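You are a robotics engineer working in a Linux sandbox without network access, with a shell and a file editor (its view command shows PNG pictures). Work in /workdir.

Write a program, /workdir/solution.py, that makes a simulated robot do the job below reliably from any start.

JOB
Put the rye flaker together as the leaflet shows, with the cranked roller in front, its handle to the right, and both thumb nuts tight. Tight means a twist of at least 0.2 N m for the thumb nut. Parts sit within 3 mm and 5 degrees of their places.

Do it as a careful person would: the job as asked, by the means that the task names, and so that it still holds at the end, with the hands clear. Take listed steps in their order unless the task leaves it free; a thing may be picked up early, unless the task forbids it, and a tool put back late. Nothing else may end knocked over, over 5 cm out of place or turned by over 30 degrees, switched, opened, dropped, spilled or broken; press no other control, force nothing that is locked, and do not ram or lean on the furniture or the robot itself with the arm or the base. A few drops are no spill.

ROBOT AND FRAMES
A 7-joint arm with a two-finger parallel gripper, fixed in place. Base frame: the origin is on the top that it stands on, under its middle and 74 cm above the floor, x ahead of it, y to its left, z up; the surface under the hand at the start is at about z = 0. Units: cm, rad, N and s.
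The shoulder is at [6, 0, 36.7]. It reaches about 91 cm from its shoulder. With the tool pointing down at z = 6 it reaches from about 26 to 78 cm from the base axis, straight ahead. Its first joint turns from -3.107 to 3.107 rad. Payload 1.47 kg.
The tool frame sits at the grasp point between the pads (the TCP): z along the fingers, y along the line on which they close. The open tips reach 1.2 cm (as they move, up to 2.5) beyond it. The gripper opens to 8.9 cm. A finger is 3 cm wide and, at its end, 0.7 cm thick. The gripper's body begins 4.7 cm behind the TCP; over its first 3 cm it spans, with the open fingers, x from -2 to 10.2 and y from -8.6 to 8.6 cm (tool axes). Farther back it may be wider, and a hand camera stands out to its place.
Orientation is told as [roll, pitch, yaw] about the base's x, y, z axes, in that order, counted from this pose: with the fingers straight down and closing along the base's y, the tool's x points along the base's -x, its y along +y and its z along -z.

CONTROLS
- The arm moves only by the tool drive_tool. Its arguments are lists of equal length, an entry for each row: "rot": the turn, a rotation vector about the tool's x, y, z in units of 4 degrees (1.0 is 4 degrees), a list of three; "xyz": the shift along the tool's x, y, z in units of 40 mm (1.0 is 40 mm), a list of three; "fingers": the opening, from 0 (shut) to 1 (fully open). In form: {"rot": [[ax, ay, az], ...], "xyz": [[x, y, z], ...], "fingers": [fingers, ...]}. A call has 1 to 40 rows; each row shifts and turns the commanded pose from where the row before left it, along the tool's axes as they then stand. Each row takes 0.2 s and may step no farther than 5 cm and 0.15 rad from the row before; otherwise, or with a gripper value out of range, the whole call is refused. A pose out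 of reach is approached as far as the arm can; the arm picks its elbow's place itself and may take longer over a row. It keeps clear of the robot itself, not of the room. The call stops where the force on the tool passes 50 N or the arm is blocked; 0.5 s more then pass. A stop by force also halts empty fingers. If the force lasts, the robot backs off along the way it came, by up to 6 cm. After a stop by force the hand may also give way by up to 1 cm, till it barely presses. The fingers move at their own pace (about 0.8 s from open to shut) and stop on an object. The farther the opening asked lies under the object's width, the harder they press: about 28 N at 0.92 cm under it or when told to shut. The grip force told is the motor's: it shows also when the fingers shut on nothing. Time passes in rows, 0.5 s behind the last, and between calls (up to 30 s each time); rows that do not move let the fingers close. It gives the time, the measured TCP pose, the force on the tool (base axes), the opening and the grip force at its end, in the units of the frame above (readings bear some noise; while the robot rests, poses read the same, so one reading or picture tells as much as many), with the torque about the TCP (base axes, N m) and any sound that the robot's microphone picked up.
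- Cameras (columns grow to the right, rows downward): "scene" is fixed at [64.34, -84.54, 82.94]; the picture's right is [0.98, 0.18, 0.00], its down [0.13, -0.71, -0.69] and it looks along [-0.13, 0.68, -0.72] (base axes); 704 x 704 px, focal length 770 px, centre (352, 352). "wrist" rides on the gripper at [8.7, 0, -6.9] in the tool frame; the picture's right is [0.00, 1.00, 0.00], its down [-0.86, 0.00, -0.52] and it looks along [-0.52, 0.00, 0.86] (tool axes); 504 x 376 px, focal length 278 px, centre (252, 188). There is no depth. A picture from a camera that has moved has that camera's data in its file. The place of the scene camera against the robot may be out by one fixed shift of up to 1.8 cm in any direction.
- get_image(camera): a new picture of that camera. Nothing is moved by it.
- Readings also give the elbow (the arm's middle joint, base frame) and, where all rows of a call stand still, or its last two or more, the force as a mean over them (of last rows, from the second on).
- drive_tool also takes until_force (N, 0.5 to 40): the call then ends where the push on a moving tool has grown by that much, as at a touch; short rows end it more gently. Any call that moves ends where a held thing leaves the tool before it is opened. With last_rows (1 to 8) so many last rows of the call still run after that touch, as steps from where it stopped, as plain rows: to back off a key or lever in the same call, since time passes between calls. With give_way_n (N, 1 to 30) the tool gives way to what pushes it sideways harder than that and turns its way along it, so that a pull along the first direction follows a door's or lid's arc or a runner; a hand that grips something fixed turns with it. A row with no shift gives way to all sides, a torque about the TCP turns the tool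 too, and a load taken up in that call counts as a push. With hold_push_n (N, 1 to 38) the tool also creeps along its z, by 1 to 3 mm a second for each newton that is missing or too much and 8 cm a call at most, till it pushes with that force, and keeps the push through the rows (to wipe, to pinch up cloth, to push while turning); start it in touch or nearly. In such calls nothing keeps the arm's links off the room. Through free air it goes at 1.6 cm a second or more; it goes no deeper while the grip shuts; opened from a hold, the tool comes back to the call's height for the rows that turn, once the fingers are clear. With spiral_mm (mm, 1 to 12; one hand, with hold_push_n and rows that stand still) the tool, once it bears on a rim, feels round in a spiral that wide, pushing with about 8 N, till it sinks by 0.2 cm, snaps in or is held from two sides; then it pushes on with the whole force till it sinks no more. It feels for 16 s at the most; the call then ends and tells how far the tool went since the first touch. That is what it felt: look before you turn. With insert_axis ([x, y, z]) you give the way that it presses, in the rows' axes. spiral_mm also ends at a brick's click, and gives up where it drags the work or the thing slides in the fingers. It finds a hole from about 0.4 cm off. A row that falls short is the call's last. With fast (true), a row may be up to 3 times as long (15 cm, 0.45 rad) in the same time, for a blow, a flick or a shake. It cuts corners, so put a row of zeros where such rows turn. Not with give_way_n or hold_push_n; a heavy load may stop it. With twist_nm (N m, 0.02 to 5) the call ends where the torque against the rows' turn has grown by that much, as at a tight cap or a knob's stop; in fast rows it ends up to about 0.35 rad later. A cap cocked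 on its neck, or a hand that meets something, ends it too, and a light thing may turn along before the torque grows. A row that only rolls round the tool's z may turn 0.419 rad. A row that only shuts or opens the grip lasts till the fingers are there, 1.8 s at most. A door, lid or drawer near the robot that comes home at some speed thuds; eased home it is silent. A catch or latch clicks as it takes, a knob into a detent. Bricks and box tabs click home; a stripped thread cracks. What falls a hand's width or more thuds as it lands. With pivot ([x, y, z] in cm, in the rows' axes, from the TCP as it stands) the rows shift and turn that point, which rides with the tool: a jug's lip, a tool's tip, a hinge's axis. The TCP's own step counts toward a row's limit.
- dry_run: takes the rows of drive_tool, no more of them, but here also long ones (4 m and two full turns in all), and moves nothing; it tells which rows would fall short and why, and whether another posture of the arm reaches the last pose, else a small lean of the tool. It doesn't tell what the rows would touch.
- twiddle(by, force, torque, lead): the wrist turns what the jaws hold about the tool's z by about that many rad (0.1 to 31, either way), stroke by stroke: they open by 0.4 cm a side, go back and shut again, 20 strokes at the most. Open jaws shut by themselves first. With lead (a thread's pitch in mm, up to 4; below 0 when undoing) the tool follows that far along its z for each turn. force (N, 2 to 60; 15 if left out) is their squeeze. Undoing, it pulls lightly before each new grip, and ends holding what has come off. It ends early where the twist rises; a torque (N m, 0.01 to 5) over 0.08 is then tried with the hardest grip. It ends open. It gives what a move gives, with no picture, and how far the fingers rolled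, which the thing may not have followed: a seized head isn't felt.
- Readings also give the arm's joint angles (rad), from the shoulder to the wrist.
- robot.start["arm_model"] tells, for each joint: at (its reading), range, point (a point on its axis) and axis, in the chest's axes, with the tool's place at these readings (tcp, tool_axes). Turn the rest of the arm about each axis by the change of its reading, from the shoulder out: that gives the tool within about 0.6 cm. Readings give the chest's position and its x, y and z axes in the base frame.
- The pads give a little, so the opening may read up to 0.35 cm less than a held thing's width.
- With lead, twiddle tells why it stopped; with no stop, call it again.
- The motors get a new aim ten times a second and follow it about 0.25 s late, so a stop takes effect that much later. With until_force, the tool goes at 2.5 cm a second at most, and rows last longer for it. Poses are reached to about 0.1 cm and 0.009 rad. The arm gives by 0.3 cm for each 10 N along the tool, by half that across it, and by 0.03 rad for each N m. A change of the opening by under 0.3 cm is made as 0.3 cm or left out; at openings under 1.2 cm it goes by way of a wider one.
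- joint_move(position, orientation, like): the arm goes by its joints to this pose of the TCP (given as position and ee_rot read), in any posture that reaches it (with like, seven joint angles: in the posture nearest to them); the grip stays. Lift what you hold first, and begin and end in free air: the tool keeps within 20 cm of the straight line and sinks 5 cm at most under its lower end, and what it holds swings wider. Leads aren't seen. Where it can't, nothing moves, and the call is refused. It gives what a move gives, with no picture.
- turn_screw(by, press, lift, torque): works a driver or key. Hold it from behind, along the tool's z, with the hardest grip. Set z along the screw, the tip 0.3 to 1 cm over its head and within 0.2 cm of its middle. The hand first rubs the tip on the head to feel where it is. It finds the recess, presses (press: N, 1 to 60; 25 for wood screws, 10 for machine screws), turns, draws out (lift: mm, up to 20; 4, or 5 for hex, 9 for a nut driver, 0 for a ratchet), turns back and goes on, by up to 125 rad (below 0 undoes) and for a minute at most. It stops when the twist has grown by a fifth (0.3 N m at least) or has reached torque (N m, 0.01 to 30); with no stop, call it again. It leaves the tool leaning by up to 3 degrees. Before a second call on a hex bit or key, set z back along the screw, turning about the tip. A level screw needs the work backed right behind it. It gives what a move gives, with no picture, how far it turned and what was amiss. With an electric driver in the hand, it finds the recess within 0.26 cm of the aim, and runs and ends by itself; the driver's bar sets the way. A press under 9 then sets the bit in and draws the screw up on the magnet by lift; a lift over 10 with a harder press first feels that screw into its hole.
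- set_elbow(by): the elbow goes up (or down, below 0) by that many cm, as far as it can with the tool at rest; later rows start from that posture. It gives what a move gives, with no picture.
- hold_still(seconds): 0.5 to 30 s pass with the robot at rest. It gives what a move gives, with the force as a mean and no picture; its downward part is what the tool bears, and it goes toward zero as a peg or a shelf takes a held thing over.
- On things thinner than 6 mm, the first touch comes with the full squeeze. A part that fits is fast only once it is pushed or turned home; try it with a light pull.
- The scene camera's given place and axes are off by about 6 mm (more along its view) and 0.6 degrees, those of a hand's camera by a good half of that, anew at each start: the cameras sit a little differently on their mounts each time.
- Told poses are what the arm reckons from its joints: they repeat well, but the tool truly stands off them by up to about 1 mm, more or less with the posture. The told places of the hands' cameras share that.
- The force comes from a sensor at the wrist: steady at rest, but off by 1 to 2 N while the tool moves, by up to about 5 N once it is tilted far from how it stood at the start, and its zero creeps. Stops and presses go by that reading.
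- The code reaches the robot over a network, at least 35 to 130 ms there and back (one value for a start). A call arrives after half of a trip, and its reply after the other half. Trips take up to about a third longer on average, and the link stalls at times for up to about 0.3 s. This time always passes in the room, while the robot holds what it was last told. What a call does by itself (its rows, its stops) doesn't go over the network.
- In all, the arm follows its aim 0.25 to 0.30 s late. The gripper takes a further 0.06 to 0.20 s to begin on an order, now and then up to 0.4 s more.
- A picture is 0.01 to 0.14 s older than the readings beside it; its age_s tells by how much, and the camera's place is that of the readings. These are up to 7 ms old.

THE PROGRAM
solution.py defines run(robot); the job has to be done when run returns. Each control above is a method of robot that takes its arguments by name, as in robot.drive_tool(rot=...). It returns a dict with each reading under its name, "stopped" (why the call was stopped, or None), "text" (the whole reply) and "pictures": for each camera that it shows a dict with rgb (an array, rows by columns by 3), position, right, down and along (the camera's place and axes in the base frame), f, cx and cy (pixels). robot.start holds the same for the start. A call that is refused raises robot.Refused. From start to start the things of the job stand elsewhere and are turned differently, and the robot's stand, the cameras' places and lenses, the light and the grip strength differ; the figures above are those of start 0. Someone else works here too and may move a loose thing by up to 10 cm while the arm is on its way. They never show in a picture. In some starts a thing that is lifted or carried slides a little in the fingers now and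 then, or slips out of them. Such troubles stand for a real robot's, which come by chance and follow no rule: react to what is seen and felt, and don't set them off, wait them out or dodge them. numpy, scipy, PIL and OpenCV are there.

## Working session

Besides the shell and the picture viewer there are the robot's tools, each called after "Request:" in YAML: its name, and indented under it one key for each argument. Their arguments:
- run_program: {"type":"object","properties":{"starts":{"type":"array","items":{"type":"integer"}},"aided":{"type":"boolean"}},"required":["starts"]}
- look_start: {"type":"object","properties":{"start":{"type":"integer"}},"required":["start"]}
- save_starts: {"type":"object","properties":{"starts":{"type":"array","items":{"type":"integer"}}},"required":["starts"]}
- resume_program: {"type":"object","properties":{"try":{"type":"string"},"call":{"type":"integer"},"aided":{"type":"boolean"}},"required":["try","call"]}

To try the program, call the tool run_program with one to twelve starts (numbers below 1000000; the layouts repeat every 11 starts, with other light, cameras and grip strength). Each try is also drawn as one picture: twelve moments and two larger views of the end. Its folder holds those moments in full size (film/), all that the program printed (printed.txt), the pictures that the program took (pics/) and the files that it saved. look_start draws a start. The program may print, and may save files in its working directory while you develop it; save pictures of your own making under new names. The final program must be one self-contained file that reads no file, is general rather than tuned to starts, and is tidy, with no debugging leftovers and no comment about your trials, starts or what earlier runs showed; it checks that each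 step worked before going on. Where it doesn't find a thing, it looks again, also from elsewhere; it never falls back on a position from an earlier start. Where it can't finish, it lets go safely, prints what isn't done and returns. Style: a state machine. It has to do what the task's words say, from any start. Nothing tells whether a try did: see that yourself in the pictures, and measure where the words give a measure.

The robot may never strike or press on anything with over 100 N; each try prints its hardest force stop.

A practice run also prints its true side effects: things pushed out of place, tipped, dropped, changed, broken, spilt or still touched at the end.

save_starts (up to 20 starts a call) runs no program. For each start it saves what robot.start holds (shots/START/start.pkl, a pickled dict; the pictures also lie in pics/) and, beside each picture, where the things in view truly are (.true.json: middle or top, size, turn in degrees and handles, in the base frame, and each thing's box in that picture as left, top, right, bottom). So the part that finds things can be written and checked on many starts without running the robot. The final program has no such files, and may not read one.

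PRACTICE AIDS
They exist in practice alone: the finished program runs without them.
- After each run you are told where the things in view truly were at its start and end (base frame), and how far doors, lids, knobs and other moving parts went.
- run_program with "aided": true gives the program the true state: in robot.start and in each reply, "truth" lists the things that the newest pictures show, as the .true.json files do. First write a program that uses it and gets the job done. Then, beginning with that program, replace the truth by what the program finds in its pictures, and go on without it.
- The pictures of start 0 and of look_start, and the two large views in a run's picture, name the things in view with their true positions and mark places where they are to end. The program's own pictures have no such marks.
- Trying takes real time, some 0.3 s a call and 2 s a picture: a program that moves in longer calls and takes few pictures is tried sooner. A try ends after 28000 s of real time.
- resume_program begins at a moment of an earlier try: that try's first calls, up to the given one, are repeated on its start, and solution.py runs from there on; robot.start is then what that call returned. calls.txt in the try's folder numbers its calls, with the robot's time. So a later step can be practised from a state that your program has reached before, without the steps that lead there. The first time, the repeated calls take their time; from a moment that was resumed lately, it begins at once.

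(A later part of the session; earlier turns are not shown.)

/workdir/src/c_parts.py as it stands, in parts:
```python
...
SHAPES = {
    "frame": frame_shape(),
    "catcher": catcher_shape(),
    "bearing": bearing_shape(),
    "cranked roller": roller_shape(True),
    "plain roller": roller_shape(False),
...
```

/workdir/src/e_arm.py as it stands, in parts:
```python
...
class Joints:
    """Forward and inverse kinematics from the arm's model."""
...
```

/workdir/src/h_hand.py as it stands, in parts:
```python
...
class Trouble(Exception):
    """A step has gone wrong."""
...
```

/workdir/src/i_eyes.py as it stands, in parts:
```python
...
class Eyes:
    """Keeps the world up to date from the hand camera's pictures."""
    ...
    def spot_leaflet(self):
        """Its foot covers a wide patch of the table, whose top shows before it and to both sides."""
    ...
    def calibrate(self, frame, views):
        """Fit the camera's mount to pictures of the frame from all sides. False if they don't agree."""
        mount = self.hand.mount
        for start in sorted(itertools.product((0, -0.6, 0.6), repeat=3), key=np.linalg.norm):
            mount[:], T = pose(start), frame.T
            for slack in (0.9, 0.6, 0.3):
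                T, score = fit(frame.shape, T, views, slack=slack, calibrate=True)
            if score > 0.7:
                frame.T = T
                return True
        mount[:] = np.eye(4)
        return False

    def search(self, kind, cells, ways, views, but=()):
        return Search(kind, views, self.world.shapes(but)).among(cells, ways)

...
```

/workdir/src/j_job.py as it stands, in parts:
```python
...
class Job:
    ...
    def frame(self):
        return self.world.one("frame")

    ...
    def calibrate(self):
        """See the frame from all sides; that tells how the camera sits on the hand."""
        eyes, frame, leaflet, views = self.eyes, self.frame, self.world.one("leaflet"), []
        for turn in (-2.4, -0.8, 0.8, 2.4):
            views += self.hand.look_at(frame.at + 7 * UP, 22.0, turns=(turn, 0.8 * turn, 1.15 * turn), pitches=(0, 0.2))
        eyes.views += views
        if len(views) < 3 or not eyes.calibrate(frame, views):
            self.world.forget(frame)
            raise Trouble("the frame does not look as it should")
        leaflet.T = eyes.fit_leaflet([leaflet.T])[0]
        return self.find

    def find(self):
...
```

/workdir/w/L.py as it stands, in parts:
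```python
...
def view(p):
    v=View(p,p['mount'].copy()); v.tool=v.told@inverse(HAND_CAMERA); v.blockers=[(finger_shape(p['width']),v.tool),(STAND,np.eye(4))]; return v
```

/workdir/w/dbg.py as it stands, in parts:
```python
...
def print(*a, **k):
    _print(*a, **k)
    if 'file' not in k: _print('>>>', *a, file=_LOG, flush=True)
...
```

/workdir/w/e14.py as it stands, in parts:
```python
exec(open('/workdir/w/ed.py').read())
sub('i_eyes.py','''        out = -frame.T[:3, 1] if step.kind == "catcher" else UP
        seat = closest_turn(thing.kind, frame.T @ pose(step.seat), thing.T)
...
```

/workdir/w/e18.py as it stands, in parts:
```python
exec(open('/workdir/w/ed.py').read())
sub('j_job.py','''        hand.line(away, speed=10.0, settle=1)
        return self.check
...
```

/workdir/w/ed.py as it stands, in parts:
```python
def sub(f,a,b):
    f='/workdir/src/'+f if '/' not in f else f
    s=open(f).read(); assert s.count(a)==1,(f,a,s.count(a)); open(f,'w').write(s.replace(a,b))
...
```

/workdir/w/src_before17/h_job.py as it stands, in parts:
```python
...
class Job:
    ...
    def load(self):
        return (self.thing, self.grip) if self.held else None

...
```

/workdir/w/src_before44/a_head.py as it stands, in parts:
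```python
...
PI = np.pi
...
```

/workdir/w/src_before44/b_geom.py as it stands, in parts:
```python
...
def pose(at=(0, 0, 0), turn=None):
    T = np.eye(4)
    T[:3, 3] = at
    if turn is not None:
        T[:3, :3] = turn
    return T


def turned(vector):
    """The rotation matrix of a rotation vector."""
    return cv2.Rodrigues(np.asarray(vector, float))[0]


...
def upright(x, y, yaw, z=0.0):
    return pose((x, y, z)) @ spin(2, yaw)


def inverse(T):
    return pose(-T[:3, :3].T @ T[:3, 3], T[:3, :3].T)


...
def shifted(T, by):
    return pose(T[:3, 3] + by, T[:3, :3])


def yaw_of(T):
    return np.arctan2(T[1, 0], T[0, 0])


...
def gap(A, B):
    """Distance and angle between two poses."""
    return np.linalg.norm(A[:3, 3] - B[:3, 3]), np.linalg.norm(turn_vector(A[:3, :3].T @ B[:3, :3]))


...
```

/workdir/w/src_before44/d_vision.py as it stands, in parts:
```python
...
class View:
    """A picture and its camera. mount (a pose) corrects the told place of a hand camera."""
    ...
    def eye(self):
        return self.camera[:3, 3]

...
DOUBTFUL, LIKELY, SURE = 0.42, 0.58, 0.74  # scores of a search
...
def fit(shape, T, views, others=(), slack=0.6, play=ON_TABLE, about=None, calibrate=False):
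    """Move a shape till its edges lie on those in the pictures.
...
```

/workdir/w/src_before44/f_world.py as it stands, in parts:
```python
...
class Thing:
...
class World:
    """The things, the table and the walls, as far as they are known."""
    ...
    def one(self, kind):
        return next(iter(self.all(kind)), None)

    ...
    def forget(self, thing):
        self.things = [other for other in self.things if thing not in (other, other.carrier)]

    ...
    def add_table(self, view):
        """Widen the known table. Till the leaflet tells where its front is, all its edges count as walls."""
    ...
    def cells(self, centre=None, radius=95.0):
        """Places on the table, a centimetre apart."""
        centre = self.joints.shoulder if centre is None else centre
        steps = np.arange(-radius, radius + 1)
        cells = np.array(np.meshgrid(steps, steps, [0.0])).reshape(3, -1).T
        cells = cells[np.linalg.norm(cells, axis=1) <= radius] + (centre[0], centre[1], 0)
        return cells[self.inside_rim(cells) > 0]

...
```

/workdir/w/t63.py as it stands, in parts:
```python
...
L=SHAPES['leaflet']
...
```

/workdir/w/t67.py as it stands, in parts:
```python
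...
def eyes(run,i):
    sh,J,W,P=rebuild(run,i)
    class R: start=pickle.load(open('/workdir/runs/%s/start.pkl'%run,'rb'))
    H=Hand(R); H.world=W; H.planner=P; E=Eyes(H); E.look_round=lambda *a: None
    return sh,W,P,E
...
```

View /workdir/w/a.png

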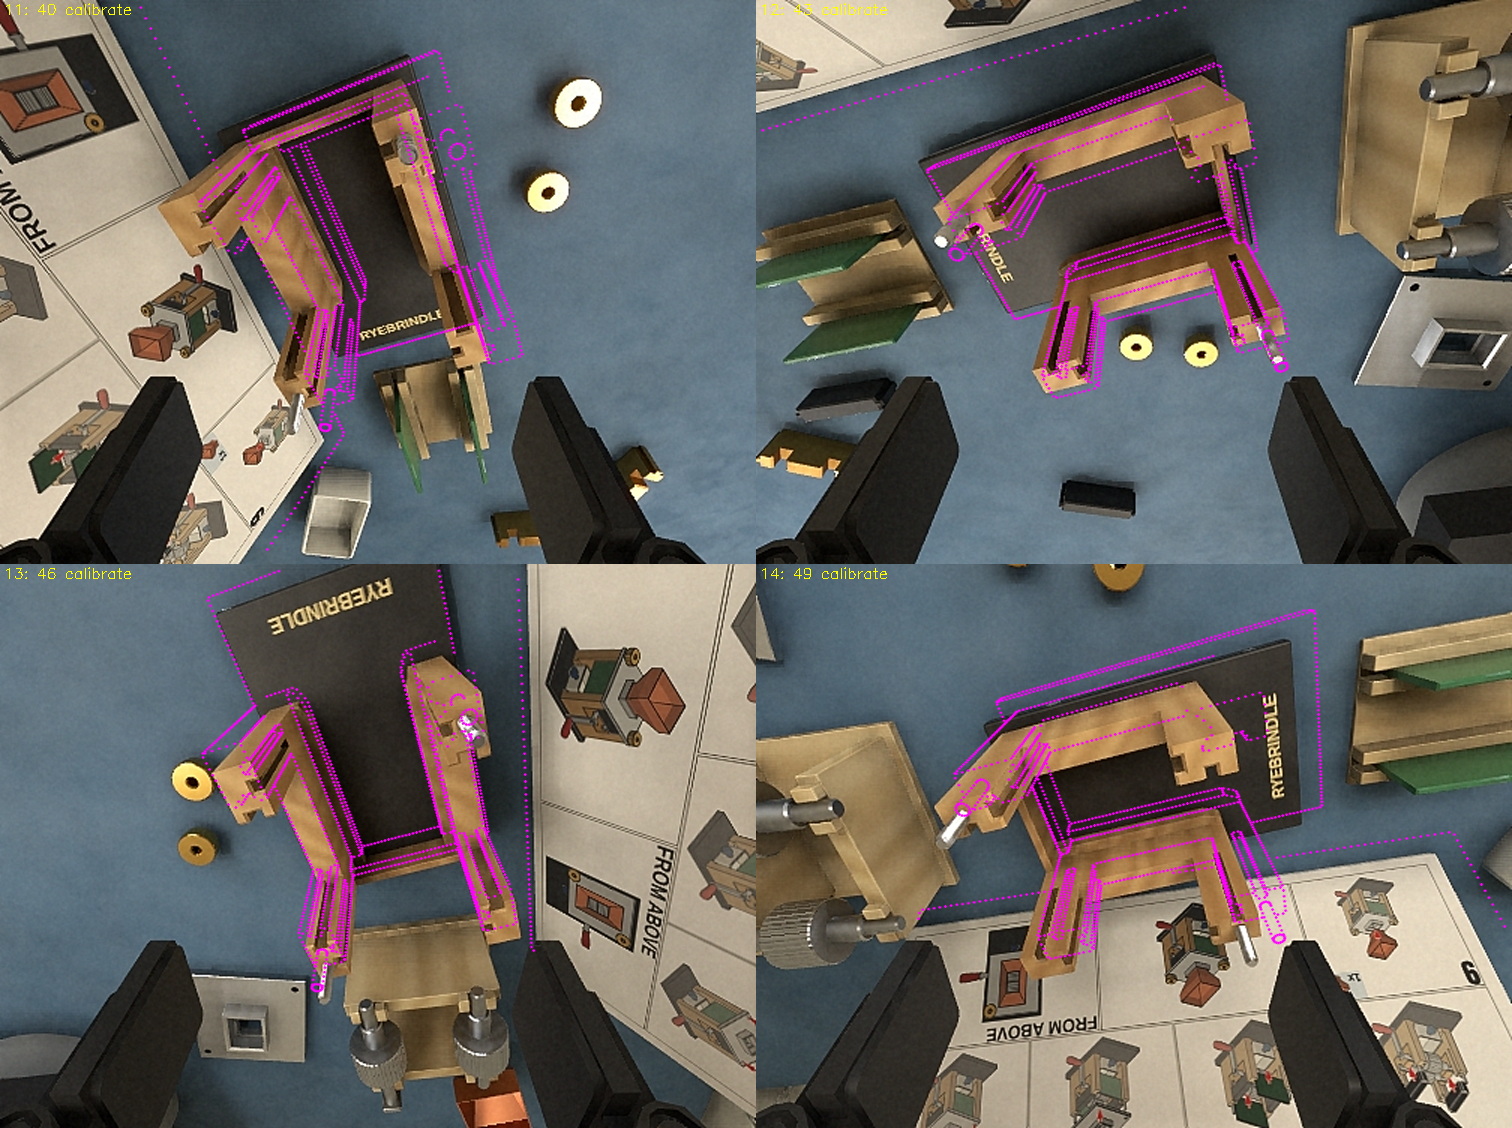

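```bash
cd /workdir; cat > w/t80.py <<'EOF'
exec(open('/workdir/w/L.py').read())
sh=load('047_start93/')
mount=np.eye(4)
views=[]
for i in (11,12,13,14):
    v=view(sh[i]); v.mount=mount; views.append(v)
T0=[T for k,T in sh[11]['things'] if k=='frame'][0]
print(T0[:3,3], sh[11].keys())
shape=SHAPES['frame']
res=[]
t=time.time()
for start in itertools.product((0,-0.9,0.9),repeat=3):
  for dT in ((0,0,0),):
    mount[:]=pose(start); T=shifted(T0,np.array(dT))
    for slack in (1.5,1.2,0.9,0.6,0.3):
        T,score=fit(shape,T,views,slack=slack,calibrate=True)
    res.append((score,start,mount[:3,3].copy(),np.degrees(Rotation.from_matrix(mount[:3,:3]).as_rotvec()),T[:3,3]))
print(time.time()-t)
for r in sorted(res,key=lambda r:-r[0])[:10]: print(*r)
EOF
python3 w/t80.py
python3 - <<'EOF'
exec(open('/workdir/w/L.py').read())
for r in sorted(glob.glob('/workdir/runs/04[4-7]_*/shots.pkl')):
    sh=pickle.load(open(r,'rb')); m=sh[-1]['mount']
    print(r.split('/')[3], m[:3,3], np.degrees(Rotation.from_matrix(m[:3,:3]).as_rotvec()), sh[-1]['f'])
EOF
```

```text
[ 33.07 -39.94  -0.02] dict_keys(['position', 'right', 'down', 'along', 'f', 'cx', 'cy', 'age_s', 'rgb', 'tag', 'cam', 'truth', 'width', 'n', 'state', 'mount', 'things', 'held', 'held_index'])
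72.94025897979736
0.891874347401855 (0.9, -0.9, 0) [ 0.55 -0.35 -0.05] [0.14 0.25 0.23] [ 32.57 -40.81  -0.02]
0.8918034502221849 (0.9, 0.9, 0) [ 0.54 -0.35 -0.06] [0.14 0.25 0.23] [ 32.57 -40.81  -0.01]
0.8917675831859979 (0, 0, -0.9) [ 0.52 -0.35 -0.06] [0.14 0.32 0.11] [ 32.58 -40.81  -0.01]
0.8917056068771322 (0, -0.9, 0) [ 0.52 -0.35 -0.06] [0.15 0.33 0.11] [ 32.57 -40.81  -0.02]
0.891654669612046 (0.9, 0.9, -0.9) [ 0.54 -0.35 -0.06] [0.14 0.25 0.23] [ 32.57 -40.81  -0.01]
0.8915642029156468 (0, 0, 0.9) [ 0.52 -0.35 -0.05] [0.15 0.32 0.12] [ 32.57 -40.81  -0.02]
0.8915252733841836 (0, -0.9, 0.9) [ 0.52 -0.35 -0.05] [0.15 0.33 0.11] [ 32.57 -40.81  -0.02]
0.8914668249465707 (0.9, -0.9, -0.9) [ 0.54 -0.35 -0.06] [0.15 0.25 0.23] [ 32.57 -40.81  -0.02]
0.8913678439217108 (0.9, 0.9, 0.9) [ 0.54 -0.35 -0.06] [0.15 0.25 0.23] [ 32.57 -40.81  -0.02]
0.8913541364255728 (0.9, 0, 0) [ 0.55 -0.35 -0.06] [0.15 0.25 0.24] [ 32.57 -40.81  -0.02]
044_start72 [-0.08  0.01 -0.44] [ 0.21 -0.34 -0.2 ] 277.9
044_start74 [ 0.17  0.   -0.28] [-0.01  0.26  0.12] 277.9
044_start77 [-0.24  0.19  0.12] [ 0.15 -0.25 -0.09] 277.9
044_start78 [-0.23  0.14  0.53] [ 0.14 -0.32 -0.15] 277.9
045_start74 [ 0.17  0.   -0.28] [-0.01  0.26  0.12] 277.9
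046_start78 [-0.22  0.14  0.53] [ 0.18 -0.28 -0.23] 277.9
046_start79 [-0.   -0.08  0.64] [ 0.08 -0.1  -0.09] 277.9
046_start80 [-0.22 -0.14  0.55] [-0.04  0.04  0.1 ] 277.9
046_start81 [ 0.04  0.13 -0.19] [0.04 0.05 0.  ] 277.9
046_start82 [ 0.04  0.05 -0.21] [0.06 0.27 0.13] 277.9
046_start83 [-0.33 -0.08 -0.37] [-0.25 -0.07  0.02] 277.9
046_start84 [ 0.14  0.09 -0.14] [0.02 0.15 0.08] 277.9
046_start85 [-0.3  -0.12 -0.02] [0.1  0.08 0.08] 277.9
046_start86 [0.13 0.12 0.91] [-0.2   0.3   0.08] 277.9
046_start87 [-0.4   0.    0.12] [0.18 0.27 0.19] 277.9
046_start88 [0.03 0.18 0.25] [0.16 0.13 0.06] 277.9
047_start81 [ 0.05  0.12 -0.18] [0.02 0.03 0.01] 277.9
047_start83 [-0.3  -0.09 -0.35] [-0.27 -0.1   0.02] 277.9
047_start89 [ 0.28 -0.03  0.71] [-0.09  0.22  0.01] 277.9
047_start90 [ 0.37 -0.1  -0.11] [-0.17  0.15  0.03] 277.9
047_start91 [ 0.15 -0.04  0.86] [ 0.24 -0.12 -0.06] 277.9
047_start92 [ 0.    0.37 -0.61] [0.39 0.08 0.06] 277.9
047_start93 [0. 0. 0.] [0. 0. 0.] 277.9
047_start94 [-0.03  0.03  0.66] [ 0.12 -0.1  -0.07] 277.9
047_start95 [ 0.41  0.13 -0.09] [-0.03  0.19 -0.08] 277.9
047_start96 [ 0.32  0.13 -0.47] [0.32 0.18 0.03] 277.9
047_start97 [ 0.18  0.35 -0.04] [0.08 0.15 0.04] 277.9
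047_start98 [ 0.42 -0.34  0.16] [-0.25 -0.13 -0.04] 277.9
```

```bash
cd /workdir; cat src/f_world.py; cat src/h_hand.py; cat w/dbg.py
```

```text
# ---------------------------------------------------------------- what stands where

MAP = 160  # how far the map of the table reaches from the base


class Thing:
    def __init__(self, kind, T, carrier=None):
        self.kind, self.shape, self.T = kind, SHAPES[kind], T
        self.carrier = carrier  # the rest, holder or frame that it sits in
        self.fallen = False  # it may lie in any way
        self.propped = False  # it lies on or against something

    @property
    def at(self):
        return self.T[:3, 3]

    @property
    def middle(self):
        return placed(self.T, self.shape.middle)


class World:
    """The things, the table and the walls, as far as they are known."""

    def __init__(self, joints):
        self.joints = joints
        self.things = []
        self.seated = {}  # the part in each finished step's seat
        self.unknown = 28.0  # things that have not been recognised may stand this high
        self.table = np.zeros((0, 2))
        self.table_gaps = None
        self.rim = self.walls = np.zeros((0, 3))

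    def all(self, kind):
        return [thing for thing in self.things if thing.kind == kind]

    def one(self, kind):
        return next(iter(self.all(kind)), None)

    def loose(self, kind):
        return [thing for thing in self.all(kind) if thing not in self.seated.values()]

    def missing(self):
        wanted = collections.Counter(step.kind for step in STEPS)
        return list((wanted - collections.Counter(thing.kind for thing in self.things)).elements())

    def forget(self, thing):
        self.things = [other for other in self.things if thing not in (other, other.carrier)]

    def riders(self, carrier):
        return [thing for thing in self.things if thing.carrier is carrier]

    def free_slots(self, carrier):
        """The poses in which the rest or the holder could take a part."""
        slots = [carrier.T @ pose(slot) for slot in CARRIED[carrier.kind][1]]
        slots = [T for T in slots if all(gap(T, rider.T)[0] > 2 for rider in self.riders(carrier))]
        return [T @ spin(2, angle) for T in slots for angle in (0, PI)]

    def shapes(self, but=()):
        return [(thing.shape, thing.T) for thing in self.things if thing not in but]

    def move(self, thing, T):
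        for rider in self.riders(thing):
            rider.T = T @ inverse(thing.T) @ rider.T
        thing.T = T

    def add_table(self, view):
        """Widen the known table. Till the leaflet tells where its front is, all its edges count as walls."""
        self.table = np.unique(np.round(np.vstack([self.table, view.table_points()]) * 2) / 2, axis=0)
        self.rim = self.walls = ConvexHull(self.table).equations
        unseen = np.ones((2 * MAP + 1, 2 * MAP + 1), np.uint8)
        x, y = np.clip(np.round(self.table).astype(int) + MAP, 0, 2 * MAP).T
        unseen[y, x] = 0
        self.table_gaps = cv2.distanceTransform(unseen, cv2.DIST_L2, 3)
        if self.one("leaflet"):
            self.square_walls()

    def square_walls(self):
        along, back = self.one("leaflet").T[:2, :2].T
        self.walls = np.array([(*n, -np.max(self.table @ n)) for n in (along, -along, back)])

    def inside_rim(self, points):
        return -np.max(np.asarray(points)[..., :2] @ self.rim[:, :2].T + self.rim[:, 2], axis=-1)

    def cells(self, centre=None, radius=95.0):
        """Places on the table, a centimetre apart."""
        centre = self.joints.shoulder if centre is None else centre
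        steps = np.arange(-radius, radius + 1)
        cells = np.array(np.meshgrid(steps, steps, [0.0])).reshape(3, -1).T
        cells = cells[np.linalg.norm(cells, axis=1) <= radius] + (centre[0], centre[1], 0)
        return cells[self.inside_rim(cells) > 0]

    def covered(self, points):
        """How far each point is from the nearest place where the table's top was seen."""
        return pick(self.table_gaps, points[..., :2] + MAP)

    def clearance(self, cells, but=()):
        """How far each of these places on the table is from the nearest known thing."""
        nearest = [placed(T, np.clip(placed(inverse(T), cells), box.low, box.high)) for box, T in self.shapes(but)]
        return np.linalg.norm((np.array(nearest) - cells)[..., :2], axis=2).min(0)

    def strange_places(self):
        """Places where something that was not recognised hides the table."""
        cells = self.cells(radius=75.0)
        cells = cells[(self.covered(cells) > 2.5) & (np.linalg.norm(cells, axis=1) > 30)]
        return cells[self.clearance(cells) > 3]

    def hides(self, eye, point, but):
        return any(shape.crossing(placed(inverse(T), eye), placed(inverse(T), [point]), 0.3)[0] < 1
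                   for shape, T in self.shapes(but) + [(STAND, np.eye(4))])

    def room(self, shape, T, but=(), most=3.0):
        """The least room round a placed shape, the table left aside."""
        corners = placed(T, shape.corners)
        least = min(most, -np.max(corners[:, :2] @ self.walls[:, :2].T + self.walls[:, 2]) - 1.5)
        for other, U in self.shapes(but) + [(STAND, np.eye(4))]:
            least = apart(shape, T, other, U, least) if least > -1 else least
        return least

    def hand_room(self, T, width, but=(), most=3.0):
        """The least room round the hand; its body is counted with a margin."""
        fingers = finger_shape(width)
        return min(self.room(fingers, T, but, most), placed(T, fingers.corners)[:, 2].min(),
                   self.room(BODY, T, but, most + 0.5) - 0.5, placed(T, BODY.corners)[:, 2].min() - 0.5)

    def arm_room(self, q, but=()):
        balls = self.joints.balls(q)
        least = min(balls[:, 2].min(), -np.max(balls[:4, :2] @ self.walls[:, :2].T + self.walls[:, 2]) - 1.5)
        for other, U in self.shapes(but):
            least = other.nearest(placed(inverse(U), balls), least)
        return least - 6.0


# ---------------------------------------------------------------- moving with and without a part

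MOST_SLIDE = 3.0  # how far a part may slide down in the fingers and still hang in them


class Trouble(Exception):
    """A step has gone wrong."""


class Hand:
    """The arm's moves round the known things, and the part that it holds."""

    def __init__(self, robot):
        self.robot, self.arm = robot, Arm(robot)
        self.world = World(self.arm.joints)
        self.planner = Planner(self.world)
        self.mount = np.eye(4)  # how the camera sits, against how it is told to
        self.load = None  # the held thing and its grip
        self.looks = None  # its shape, with the edges that showed when it was gripped
        self.gripped = 0.0  # the opening at which the fingers stopped on it
        self.unloaded = np.zeros(3)  # the force that is read while it touches nothing
        self.lost = None  # where a thing went missing

    def lose(self, thing, where):
        self.world.forget(thing)
        self.lost = where * (1, 1, 0)

    def check_load(self):
        shut_on = self.gripped > 0.3 and self.arm.width < self.gripped - min(0.6, 0.6 * self.gripped)
        if self.load and (self.arm.let_go or shut_on):
            thing, self.load = self.load[0], None
            self.lose(thing, self.arm.tool[:3, 3])
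            raise Trouble(f"the {thing.kind} has left the fingers")

    def line(self, T, **options):
        there = max(gap(self.arm.aim, T)) < 1e-3 or self.arm.line(T, **options)
        self.check_load()
        if not there:
            raise Trouble("a straight move fell short")

    def feel(self, T, force, speed):
        touched = self.arm.feel(T, force, speed)
        self.check_load()
        return touched

    def climb(self):
        """Go high over the table, away from the walls and from the arm itself."""
        arm, world = self.arm, self.world
        cells = world.cells(radius=55.0)
        cramped = np.maximum(18 - world.inside_rim(cells), 0) + np.maximum(38 - arm.joints.radius(cells.T), 0)
        roomy = cells[np.argmin(np.linalg.norm(cells - arm.aim[:3, 3], axis=1) + 5 * cramped)]
        for x, y in (arm.aim[:2, 3], roomy[:2]):
            arm.line(pose((x, y, 36.0), arm.aim[:3, :3]))
        arm.unwind()

    def travel(self, goal, detour=True):
        """Go to a pose over all that stands between."""
        arm, joints, planner = self.arm, self.arm.joints, self.planner
        for _ in range(6):
            route = planner.route(arm.aim, arm.q, goal, arm.width, self.load)
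            if route is None:
                break
            up, down, q_end = route
            for T in up:
                self.line(T)
            if planner.sweep_is_clear(arm.q, q_end, arm.width, self.load, MODEL_ERROR):  # from the posture it took
                return self.swing_and_sink(down, q_end)
        if not detour:
            planner.barred.append(goal)
            raise Trouble("no free way")
        bearing = (joints.bearing(goal[:3, 3]) + joints.bearing(arm.aim[:3, 3])) / 2
        self.travel(tool_pose(joints.shoulder + placed(spin(2, bearing), (44, 0, 0)), bearing + PI), False)
        return self.travel(goal, False)

    def swing_and_sink(self, down, q_end):
        """Swing to the top of a way down, where the arm has this posture, and follow that way."""
        arm = self.arm
        pieces = int(np.abs((q_end - arm.q) * (1, 1, 1, 1, 0.7, 1, 0.2)).max() / 1.2) + 1
        for k, q in enumerate(np.linspace(arm.q, q_end, pieces + 1)[1:], 1):
            there = arm.swing(down[-1] if k == pieces else arm.joints.forward(q)[0], q)
            self.check_load()
            if not there:
                self.planner.barred.append(down[0])
                raise Trouble("the arm would not swing there")
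        for T in down[-2::-1]:
            self.line(T, settle=int(T is down[0]))

    def look(self):
        arm = self.arm
        view = View(self.robot.get_image(camera="wrist")["pictures"]["wrist"], self.mount)
        arm.aim = view.told @ inverse(HAND_CAMERA)
        view.blockers = [(finger_shape(arm.width), arm.aim), (STAND, np.eye(4))]
        if self.load:
            self.load[0].T = arm.aim @ self.load[1].hold
        return view

    def look_at(self, target, distance, **options):
        """A list with a picture of the target, or an empty one if the camera can't get there."""
        self.arm.grip(FULL_OPEN)
        for T in itertools.islice(self.planner.viewpoints(target, distance, **options), 3):
            try:
                self.travel(T, detour=False)
            except Trouble:
                continue
            return [self.look()]
        return []

    def close_on(self, thing, grip):
        """Shut the fingers on the thing between them."""
        arm, planned = self.arm, grip.tool(thing.T)
        arm.grip(grip.width - 1.2)
        arm.rest(2)
        empty = arm.width < 0.1 and grip.width > 0.3
        if empty or not -0.5 < arm.width - grip.width < 0.3:
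            raise Trouble(f"the fingers missed the {thing.kind}")
        view = self.look()
        off = inverse(planned) @ arm.aim
        grip.hold = pose(-off[:3, 3] * (1, 0, 1)) @ spin(1, -turn_vector(off[:3, :3])[1]) @ grip.hold
        T, others = arm.aim @ grip.hold, self.world.shapes([thing])
        shown, whole = (len(visible_edges(thing.shape, T, view, hiding)[0]) for hiding in (others, ()))
        self.looks = thing.shape
        if shown > 0.6 * whole:
            if fit(thing.shape, T, [view], others, 0.3, IN_HAND, arm.aim)[1] < 0.3:
                raise Trouble(f"the {thing.kind} is not in the fingers as it should be")
            self.looks = traced(thing.shape, T, view, others)
        self.load, self.gripped, thing.carrier = (thing, grip), arm.width, None

    def let_go(self, T, carrier):
        """Leave the held part at this pose and rise."""
        self.check_load()
        (thing, grip), self.load = self.load, None
        thing.T, thing.carrier, thing.propped = T, carrier, False
        self.arm.grip(grip.loose)
        self.arm.rest(1)
        self.line(shifted(self.arm.aim, APPROACH * UP), speed=10.0, settle=1)

    def follow_slide(self, view):
        """Correct the grip if the part has slid between the fingers. True if it has."""
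        (thing, grip), tool = self.load, self.arm.aim
        held = tool @ grip.hold
        sagged, sag = best_of(fit(self.looks, shifted(held, -far * UP), [view], (), 0.2, SAGGED)
                              for far in np.arange(0.1, MOST_SLIDE, 0.3))
        fits = [(held, agreement(self.looks, held, [view]) + 0.16), (sagged, sag + 0.08)]
        if self.looks is not thing.shape and len(self.looks.points) > 200:
            fits += [fit(self.looks, T, [view], (), far, SLIPPED, tool) for T in (held, sagged) for far in (0.3, 1.0)]
        thing.T, score = best_of(fits)
        if score < 0.4:
            raise Trouble(f"the {thing.kind} is not in the fingers as it should be")
        grip.hold = inverse(tool) @ thing.T
        return thing.T is not held

    def bring(self, T, **options):
        """Move the held part straight to a pose."""
        self.line(self.load[1].tool(T), **options)

    def left_to(self, T, way):
        """How far the held part still has to go along this way."""
        return (self.load[1].tool(T)[:3, 3] - self.arm.tool[:3, 3]) @ way

    def lead(self, T, within, way=-UP, beyond=0.6):
        """Lead the held part along a way till it rests at T, or `within` that much of it.

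        Where it catches, the hand gives way to the sideways push; where it meets a flat, it tries beside.
        """
        arm, first, before = self.arm, self.arm.aim[:3, 3], np.inf
        beside = (circle(np.zeros(3), way, radius, 6)[0][k] for radius in (0.2, 0.35, 0.5) for k in (0, 3, 1, 4, 2, 5))
        for _ in range(18):
            self.feel(shifted(arm.aim, (self.left_to(T, way) + beyond) * way), 4.0, 2.0)
            left, touch = self.left_to(T, way), arm.aim
            if left < 0.15 or before - 0.05 < left < within:
                return
            arm.drive([shifted(touch, 0.15 * way)] * 3)
            push, before = arm.force - self.unloaded, left
            against = -push @ way
            aside = push + against * way
            if np.linalg.norm(aside) > 0.5 + 0.1 * against:
                step = aside * min(0.03 + 0.04 / np.linalg.norm(aside), 0.14 / np.linalg.norm(aside))
                arm.drive([shifted(touch, step)])
            elif against > 2.5 and left > within:
                step = first + next(beside) - touch[:3, 3]
                arm.drive([shifted(touch, -0.2 * way), shifted(touch, step - (step @ way + 0.2) * way)])
        raise Trouble(f"the {self.load[0].kind} stops {self.left_to(T, way):.1f} cm short of its place")
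import pickle, time, sys
np.set_printoptions(precision=2, suppress=True, linewidth=200)
_LOG = open('log.txt', 'w')
def log(*a): print(*a, file=_LOG, flush=True)
_print = print
def print(*a, **k):
    _print(*a, **k)
    if 'file' not in k: _print('>>>', *a, file=_LOG, flush=True)
_shots = []
class Spy:
    def __init__(s, r): s.r = r; s.start = r.start; s.Refused = r.Refused; s.n = 0; s.job = None
    def __getattr__(s, name):
        def f(**k):
            try: o = getattr(s.r, name)(**k)
            except s.r.Refused as e:
                s.n += 1; log(s.n, name, 'REFUSED', e); raise
            s.n += 1
            if name == 'get_image':
                p = dict(o['pictures'][k['camera']]); j = s.job
                p.update(tag='%d %s' % (s.n, j.state), cam=k['camera'], truth=o.get('truth'), width=j.arm.width, n=s.n, state=j.state, mount=j.hand.mount.copy() if j.step else j.hand.mount,
                         things=[(t.kind, t.T.copy()) for t in j.world.things], held=j.hand.load and (j.thing.kind, j.grip.hold.copy()), held_index=j.hand.load and j.world.things.index(j.thing))
                _shots.append(p); log(s.n, 'picture', len(_shots) - 1)
            elif 'position' in o:
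                opt = {a: b for a, b in k.items() if a not in ('rot', 'xyz', 'fingers', 'position', 'orientation', 'like', 'insert_axis')}
                log(s.n, name[:5], len(k.get('xyz', [])), opt or '', 't', o['time'], np.array(o['position']), 'F', np.array(o['ft_force']), 'w', o['width'], o['grasp_force'],
                    'q', np.round(o['joint angles'], 1) if name in ('joint_move', 'set_elbow') else '', (o['stopped'] or '')[:90], {a: b for a, b in o.items() if a not in KEYS and 'stopped' not in a} or '')
                if name == 'twiddle' or 'spiral_mm' in k: log('   TEXT', o['text'].split('chest axes')[-1].split('\n', 1)[-1].replace('\n', ' | '), o['ft_torque'])
            return o
        return f
KEYS = ('stopped', 'text', 'time', 'position', 'ee_rot', 'ft_force', 'ft_torque', 'width', 'grasp_force', 'joint angles', 'elbow', 'chest position', 'chest axes', 'pictures', 'truth', 'mean force', "joints allow a turn about the tool's z of")
def _wrap(name):
    f = getattr(Job, name)
    def g(self):
        self.state = name; t0 = time.process_time()
        log('==', name, self.step and self.step.kind, self.thing and self.thing.kind)
        try: return f(self)
        finally:
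            if time.process_time() - t0 > 3: log('   cpu', round(time.process_time() - t0, 1))
            if name == 'find': log('   ', ' | '.join('%s %s %d' % (t.kind, t.at[:2], np.degrees(yaw_of(t.T))) for t in self.world.things), 'missing', self.world.missing())
            if name == 'plan' and self.grip: log('    grip tilt %d w %.1f cost %.2f park %s at %s' % (np.degrees(np.arccos(min(1, -self.grip.tool(self.thing.T)[2, 2]))), self.grip.width, self.grip.cost, self.parking, self.thing.at))
            if name == 'calibrate': log('    mount', self.hand.mount[:3, 3], np.degrees(turn_vector(self.hand.mount[:3, :3])))
    setattr(Job, name, g)
for _n in STATES if 'STATES' in globals() else 'rise survey calibrate plan drag reach take park carry align insert slide push screw check recover back_out find inspect give_up'.split():
    if hasattr(Job, _n): _wrap(_n)
_fit = fit
_names = {id(v): k for k, v in SHAPES.items()}
def fit(shape, T, views, others=(), slack=0.6, play=ON_TABLE, about=None, calibrate=False):
    U, sc = _fit(shape, T, views, others, slack, play, about, calibrate)
    if sys._getframe(1).f_code.co_name not in ('settle', 'spot_riders', '<genexpr>'):
        A = T if about is None else about
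        log('    fit', _names.get(id(shape)), 'score %.2f' % sc, 'd', A[:3, :3].T @ (U[:3, 3] - T[:3, 3]), 'r', np.degrees(A[:3, :3].T @ turn_vector(U[:3, :3] @ T[:3, :3].T)))
    return U, sc
_among = Search.among
def among(self, cells, ways):
    T, sc = _among(self, cells, ways); log('    among', self.kind, '%.2f' % sc, T[:3, 3], 'up %.2f' % T[2, 2]); return T, sc
Search.among = among
_measure = Eyes.measure
def measure(self, thing, view):
    T = thing.T; ok = _measure(self, thing, view); log('    measure', thing.kind, ok, thing.at - T[:3, 3], round(np.degrees(gap(T, thing.T)[1]), 1), err(thing)); return ok
Eyes.measure = measure
_in_seat = Eyes.in_seat
def in_seat(self, thing, step, views):
    ok = _in_seat(self, thing, step, views); log('    in_seat', thing.kind, ok, err(thing)); return ok
Eyes.in_seat = in_seat
KIND={'flaker frame':'frame','enamel catcher':'catcher','bronze bearing':'bearing','black keeper':'keeper','green panel':'panel','cranked roller':'cranked roller','plain roller':'plain roller','top plate':'plate','copper hopper':'hopper','thumb nut':'nut','panel holder':'holder','roller rest':'rest','leaflet':'leaflet'}
def err(thing):
    if not _shots or not _shots[-1]['truth']: return ''
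    c = [t for t in _shots[-1]['truth'] if KIND.get(t['name']) == thing.kind]
    if not c: return ''
    mid = placed(thing.T, thing.shape.middle)
    t = min(c, key=lambda t: np.linalg.norm(mid - t['centre']))
    n = TURNS[thing.kind]
    return 'ERR %s %.1f tilt %.1f/%s' % (thing.T[:3, :3].T @ (mid - t['centre']), np.degrees(wrap((yaw_of(thing.T) - np.radians(t['yaw'])) * n) / n), np.degrees(np.arccos(min(1, thing.T[2, 2]))), t['tilt'])
_mh = Hand.follow_slide
def follow_slide(self, view):
    r = _mh(self, view); log('    hold', 'SLID' if r else '', err(self.load[0])); return r
Hand.follow_slide = follow_slide
_mf = Eyes.measure_frame
def measure_frame(self, view):
    r = _mf(self, view); F = self.world.one('frame'); log('    frame', r, F.at, round(np.degrees(yaw_of(F.T)), 2), err(F)); return r
Eyes.measure_frame = measure_frame
def run(robot):
    spy = Spy(robot); job = spy.job = Job(spy); job.state = ''
    try: job.run()
    finally:
        pickle.dump(_shots, open('shots.pkl', 'wb'))
        pickle.dump({k: v for k, v in robot.start.items()}, open('start.pkl', 'wb'))
```

```bash
cd /workdir; cat > w/t81.py <<'EOF'
exec(open('/workdir/w/L.py').read())
# survey + calibrate under larger mount errors
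import types
def trial(run,seed,lat,al):
    rng=np.random.default_rng(seed)
    sh=load(run+'/'); st=pickle.load(open('/workdir/runs/%s/start.pkl'%run,'rb'))
    M=sh[-1]['mount']
    if run.endswith('93'): M=pose((0.54,-0.35,-0.06),turned(np.radians([0.14,0.25,0.23])))
    a=rng.uniform(0,2*PI)
    E=pose((lat*np.cos(a),lat*np.sin(a),al*rng.choice([-1,1])),turned(np.radians(rng.normal(size=3)*0.3)))
    J=Joints(st); W=World(J); hand=types.SimpleNamespace(world=W,mount=np.eye(4)); eyes=Eyes(hand)
    W.add_table(View(st['pictures']['scene']))
    def mk(p):
        v=view(p); v.told=v.told@M@inverse(E); v.mount=hand.mount; return v
    first=next(i for i,p in enumerate(sh) if p['state']=='calibrate')
    for p in sh[:first]:
        v=mk(p); eyes.views.append(v); W.add_table(v)
    cal=[mk(p) for p in sh[first:first+4] if p['state']=='calibrate']
    ref=dict(sh[first+4]['things']) if not run.endswith('93') else {'frame':upright(32.57,-40.81,yaw_of(dict(sh[first]['things'])['frame'])),'leaflet':dict(sh[first]['things'])['leaflet']}
    t=time.time()
    eyes.spot_leaflet()
    if not W.one('leaflet'): return print(run,seed,'FAIL leaflet',flush=True)
    t1=time.time()
    T,score=FIND(eyes,W)
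    t2=time.time()
    fr=Thing('frame',T); g=gap(T,ref['frame'])
    ok=score>DOUBTFUL and eyes.calibrate(fr,cal)
    g2=gap(fr.T,ref['frame'])
    print(run,seed,'ok  ' if ok and g2[0]<0.3 and g2[1]<0.03 else 'FAIL',E[:3,3],'leaflet %.1f'%gap(W.one('leaflet').T,ref['leaflet'])[0],'score %.2f off %.1f %.2f -> %.2f mount err %.2f'%(score,*g,g2[0],gap(hand.mount,E)[0]),'t %.0f %.0f %.0f'%(t1-t,t2-t1,time.time()-t2),flush=True)
FIND=(lambda eyes,W: eyes.spot_frame()) if hasattr(Eyes,'spot_frame') else (lambda eyes,W: eyes.search("frame", W.cells(), [np.eye(4)], eyes.views))
lat,al=float(sys.argv[1]),float(sys.argv[2])
for k,run in enumerate(sys.argv[4:]): trial(run,int(sys.argv[3])+k,lat,al)
EOF
cp -r src w/src_before48
A="047_start93 047_start89 047_start90 047_start91 047_start92 047_start94"; B="047_start95 047_start96 047_start97 047_start98 046_start88"
(timeout 560 python3 w/t81.py 0.7 0.8 0 $A > w/o1.txt 2>&1 &  timeout 560 python3 w/t81.py 0.7 0.8 10 $B > w/o2.txt 2>&1; wait); cat w/o1.txt w/o2.txt
```

```text
047_start93 0 ok   [-0.46 -0.53  0.8 ] leaflet 1.0 score 0.61 off 0.4 0.01 -> 0.02 mount err 0.06 t 4 11 2
047_start89 1 FAIL [-0.7  -0.05  0.8 ] leaflet 0.1 score 0.56 off 1.1 0.02 -> 1.12 mount err 1.06 t 4 14 43
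047_start90 2 FAIL [-0.05  0.7  -0.8 ] leaflet 0.7 score 0.49 off 1.1 0.02 -> 1.10 mount err 1.06 t 5 13 49
047_start91 3 ok   [ 0.6   0.36 -0.8 ] leaflet 0.5 score 0.60 off 0.5 0.01 -> 0.05 mount err 0.04 t 3 13 1
047_start92 4 ok   [ 0.66 -0.25  0.8 ] leaflet 1.3 score 0.50 off 0.7 0.03 -> 0.08 mount err 0.11 t 3 7 1
047_start94 5 ok   [ 0.24 -0.66 -0.8 ] leaflet 1.1 score 0.63 off 0.7 0.02 -> 0.04 mount err 0.06 t 3 12 2
047_start95 10 ok   [ 0.67 -0.19 -0.8 ] leaflet 0.8 score 0.66 off 0.7 0.00 -> 0.01 mount err 0.02 t 3 9 3
047_start96 11 ok   [0.48 0.51 0.8 ] leaflet 1.2 score 0.66 off 0.5 0.00 -> 0.09 mount err 0.09 t 4 13 2
047_start97 12 ok   [-0.   0.7  0.8] leaflet 0.6 score 0.66 off 0.6 0.00 -> 0.12 mount err 0.13 t 3 12 1
047_start98 13 ok   [ 0.46 -0.53  0.8 ] leaflet 1.1 score 0.54 off 0.7 0.03 -> 0.03 mount err 0.06 t 3 11 1
046_start88 14 ok   [ 0.34 -0.61  0.8 ] leaflet 0.5 score 0.55 off 0.4 0.02 -> 0.01 mount err 0.07 t 4 13 2
```

```bash
cd /workdir; cat w/ed.py; python3 - <<'EOF'
exec(open('/workdir/w/ed.py').read())
sub('i_eyes.py','''            for slack in (0.9, 0.6, 0.3):
                T, score = fit(frame.shape''','''            for slack in (2.0, 1.5, 1.0, 0.6, 0.3):
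                T, score = fit(frame.shape''')
EOF
grep -n "for slack in (2.0" src/i_eyes.py
A="047_start93 047_start89 047_start90 047_start91 047_start92 047_start94"; B="047_start95 047_start96 047_start97 047_start98 046_start88"
(timeout 560 python3 w/t81.py 1.0 1.2 0 $A > w/o1.txt 2>&1 &  timeout 560 python3 w/t81.py 1.0 1.2 10 $B > w/o2.txt 2>&1; wait); cat w/o1.txt w/o2.txt
```

```text
def sub(f,a,b):
    f='/workdir/src/'+f if '/' not in f else f
    s=open(f).read(); assert s.count(a)==1,(f,a,s.count(a)); open(f,'w').write(s.replace(a,b))
def cut(f,a,b,new):
    f='/workdir/src/'+f if '/' not in f else f
    s=open(f).read(); i=s.index(a); j=s.index(b,i) if b else len(s); open(f,'w').write(s[:i]+new+s[j:])
68:            for slack in (2.0, 1.5, 1.0, 0.6, 0.3):
047_start93 0 ok   [-0.65 -0.76  1.2 ] leaflet 1.2 score 0.46 off 1.1 0.06 -> 0.01 mount err 0.05 t 4 10 3
047_start89 1 ok   [-1.   -0.07  1.2 ] leaflet 0.2 score 0.52 off 1.4 0.02 -> 0.02 mount err 0.06 t 3 14 3
047_start90 2 ok   [-0.07  1.   -1.2 ] leaflet 1.2 score 0.46 off 0.9 0.06 -> 0.01 mount err 0.13 t 4 11 2
047_start91 3 ok   [ 0.86  0.51 -1.2 ] leaflet 0.6 score 0.53 off 0.7 0.00 -> 0.06 mount err 0.06 t 3 13 3
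047_start92 4 ok   [ 0.94 -0.35  1.2 ] leaflet 1.6 score 0.46 off 1.1 0.03 -> 0.07 mount err 0.09 t 4 13 3
047_start94 5 ok   [ 0.34 -0.94 -1.2 ] leaflet 1.5 score 0.60 off 0.9 0.02 -> 0.03 mount err 0.05 t 3 14 3
047_start95 10 ok   [ 0.96 -0.27 -1.2 ] leaflet 0.9 score 0.62 off 0.9 0.00 -> 0.01 mount err 0.03 t 3 8 3
047_start96 11 ok   [0.69 0.72 1.2 ] leaflet 1.5 score 0.55 off 0.9 0.04 -> 0.05 mount err 0.06 t 4 13 3
047_start97 12 ok   [-0.01  1.    1.2 ] leaflet 0.9 score 0.64 off 1.1 0.00 -> 0.09 mount err 0.11 t 3 15 3
047_start98 13 ok   [ 0.66 -0.75  1.2 ] leaflet 1.3 score 0.48 off 1.1 0.06 -> 0.05 mount err 0.07 t 4 14 3
046_start88 14 ok   [ 0.49 -0.87  1.2 ] leaflet 1.0 score 0.52 off 0.1 0.01 -> 0.01 mount err 0.07 t 3 11 3
```

```bash
cd /workdir; python3 - <<'EOF'
exec(open('/workdir/w/ed.py').read())
sub('j_job.py','''        eyes.views += views
        if len(views) < 3 or not eyes.calibrate(frame, views):
            self.world.forget(frame)
            raise Trouble("the frame does not look as it should")
''','''        if len(views) < 3 or not eyes.calibrate(frame, views):
            self.world.forget(frame)
            eyes.views = []
            raise Trouble("the frame does not look as it should")
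        eyes.views += views
''')
sub('i_eyes.py','''        for start in sorted(itertools.product((0, -0.6, 0.6), repeat=3), key=np.linalg.norm):
''','''        for start in sorted(itertools.product((0, -0.7, 0.7), repeat=3), key=np.linalg.norm)[:7]:
''')
EOF
for r in 047_start81 047_start92; do echo "##### $r"; n=$(grep -n "met something before" runs/$r/log.txt | head -1 | cut -d: -f1); sed -n "$((n-22)),$((n+32))p" runs/$r/log.txt | grep -v "SWEEP\|fit " | cut -c1-220; done; grep -n "def shove" -A32 src/g_plan.py
```

```text
##### 047_start81
121 joint 0  t 205.2 [63.03 -4.34 13.38] F [-0.1  0.3 -0.2] w 2.85 0.1 q [-0.2  0.8  0.1  1.4  0.1  1.2 -2.6]  
122 drive 2  t 206.2 [62.99 -4.3  11.31] F [-0.4 -0.1 -0.2] w 2.85 0.2 q   
123 picture 23
    in_seat catcher False 
124 drive 12 {'until_force': 5.0} t 209.9 [63.12 -4.35  6.63] F [-0.4  0.  -0.1] w 2.85 0.0 q  stopped in row 12: the force on the tool changed by as much as was asked; the commanded po 
>>> trouble: the fingers met something before the catcher
== recover catcher catcher
125 drive 1  t 211.3 [63.09 -4.33  6.68] F [-0.4  0.1 -0.1] w 6.51 0.0 q   
126 drive 15 {'until_force': 10.0} t 214.9 [64.8  -5.82 13.35] F [-0.2  0.2 -0.1] w 6.51 0.0 q   
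== plan catcher catcher
    grip tilt 18 w 5.6 cost 1.23 park False at [56.77  1.22  1.32]
== push catcher catcher
127 drive 1  t 216.6 [64.81 -5.89 13.35] F [-0.1  0.  -0.2] w 2.85 0.1 q   
128 joint 0  t 217.9 [63.09 -4.32 11.42] F [-0.3 -0.1  0. ] w 2.85 0.0 q [-0.2  0.8  0.1  1.4  0.1  1.2 -2.6]  
129 picture 24
    in_seat catcher False 
== plan catcher catcher
    grip tilt 18 w 5.6 cost 1.23 park False at [57.44  0.64  1.34]
== push catcher catcher
130 drive 1  t 219.9 [63.08 -4.35 11.4 ] F [-0.3  0.   0. ] w 2.85 0.1 q   
##### 047_start92
98 joint 0  t 182.9 [63.   -4.3  13.41] F [ 0.1 -0.5  1.3] w 2.85 0.0 q [-0.2  0.8  0.1  1.4  0.1  1.2 -2.6]  
99 drive 2  t 183.9 [62.98 -4.29 11.33] F [-0.1 -0.4  0.9] w 2.85 0.1 q   
100 picture 24
    in_seat catcher False 
101 drive 12 {'until_force': 5.0} t 187.6 [63.01 -4.38  6.68] F [-0.2 -0.2  1. ] w 2.85 0.0 q  stopped in row 11: the force on the tool changed by as much as was asked; the commanded po 
>>> trouble: the fingers met something before the catcher
== recover catcher catcher
102 drive 1  t 188.7 [63.   -4.37  6.67] F [-0.1 -0.3  1.1] w 6.53 0.1 q   
103 drive 15 {'until_force': 10.0} t 192.3 [64.7  -5.86 13.34] F [-0.1 -0.4  0.9] w 6.53 0.1 q   
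== plan catcher catcher
    grip tilt 18 w 5.6 cost 1.23 park False at [56.68  1.19  1.32]
== push catcher catcher
104 drive 1  t 194.1 [64.7  -5.85 13.32] F [-0.1 -0.5  0.8] w 2.85 0.1 q   
105 joint 0  t 195.3 [62.97 -4.35 11.4 ] F [-0.2 -0.3  0.9] w 2.85 0.0 q [-0.2  0.8  0.1  1.4  0.1  1.2 -2.6]  
106 picture 25
    in_seat catcher False 
== plan catcher catcher
    grip tilt 18 w 5.6 cost 1.23 park False at [57.38  0.55  1.26]
== push catcher catcher
107 drive 1  t 197.4 [62.97 -4.36 11.4 ] F [-0.1 -0.4  1.1] w 2.85 0.0 q   
361:    def shove(self, out, but, margin):
362-        """An opening and tool poses that push the catcher home from this far out; or None.
363-
364-        A finger is on each side of its knob, or else the back of the shut fingers is on the knob's end.
365-        """
366-        frame = self.world.one("frame")
367-
368-        def astride(y, side, lean):
369-            tool = tool_pose((0, 0, 0), side * PI / 2, -side * lean)
370-            corner = placed(tool, (-side * 1.55, 0, tip_reach(STRADDLE)))
371-            return frame.T @ shifted(tool, (0, y - 5.5, 2.6 + 3.1 * np.sin(lean)) - corner)
372-
373-        def end_on(y, yaw):
374-            return frame.T @ tool_pose((0, y - 8.2, 2.9 + tip_reach(0.0)), yaw)
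375-
376-        ways = [(STRADDLE, astride(out - run_up, side, first), astride(OVER_PUSH, side, last))
377-                for last, first in itertools.product((0.33, 0.45, 0.55), (0.33, 0.15, 0.0))
378-                for side, run_up in itertools.product(SIDES, (1.6, 0.6))]
379-        ways += [(0.0, end_on(out - 1.0, yaw), end_on(OVER_PUSH, yaw)) for yaw in (0, PI)]
380-        for opening, start, end in ways:
381-            tools = [shifted(start, 6 * UP), start, end, backed(end, APPROACH + 2)]
382-            if self.followed(tools, but) is not None and self.world.hand_room(start, opening, but) > margin:
383-                if all(self.world.hand_room(T, opening, but, 0.5) > 0.2 for T in dense(tools)):
384-                    return opening, tools
385-        return None
386-
387-    # ------------------------------------------------------------ ways through the air
388-
389-    def room_at(self, T, q, width, load):
390-        """The least room round the arm, the hand and its load (a thing and its grip, or None)."""
391-        but = load[:1] if load else ()
392-        least = min(self.world.hand_room(T, width, but), self.world.arm_room(q, but))
393-        if load:
```

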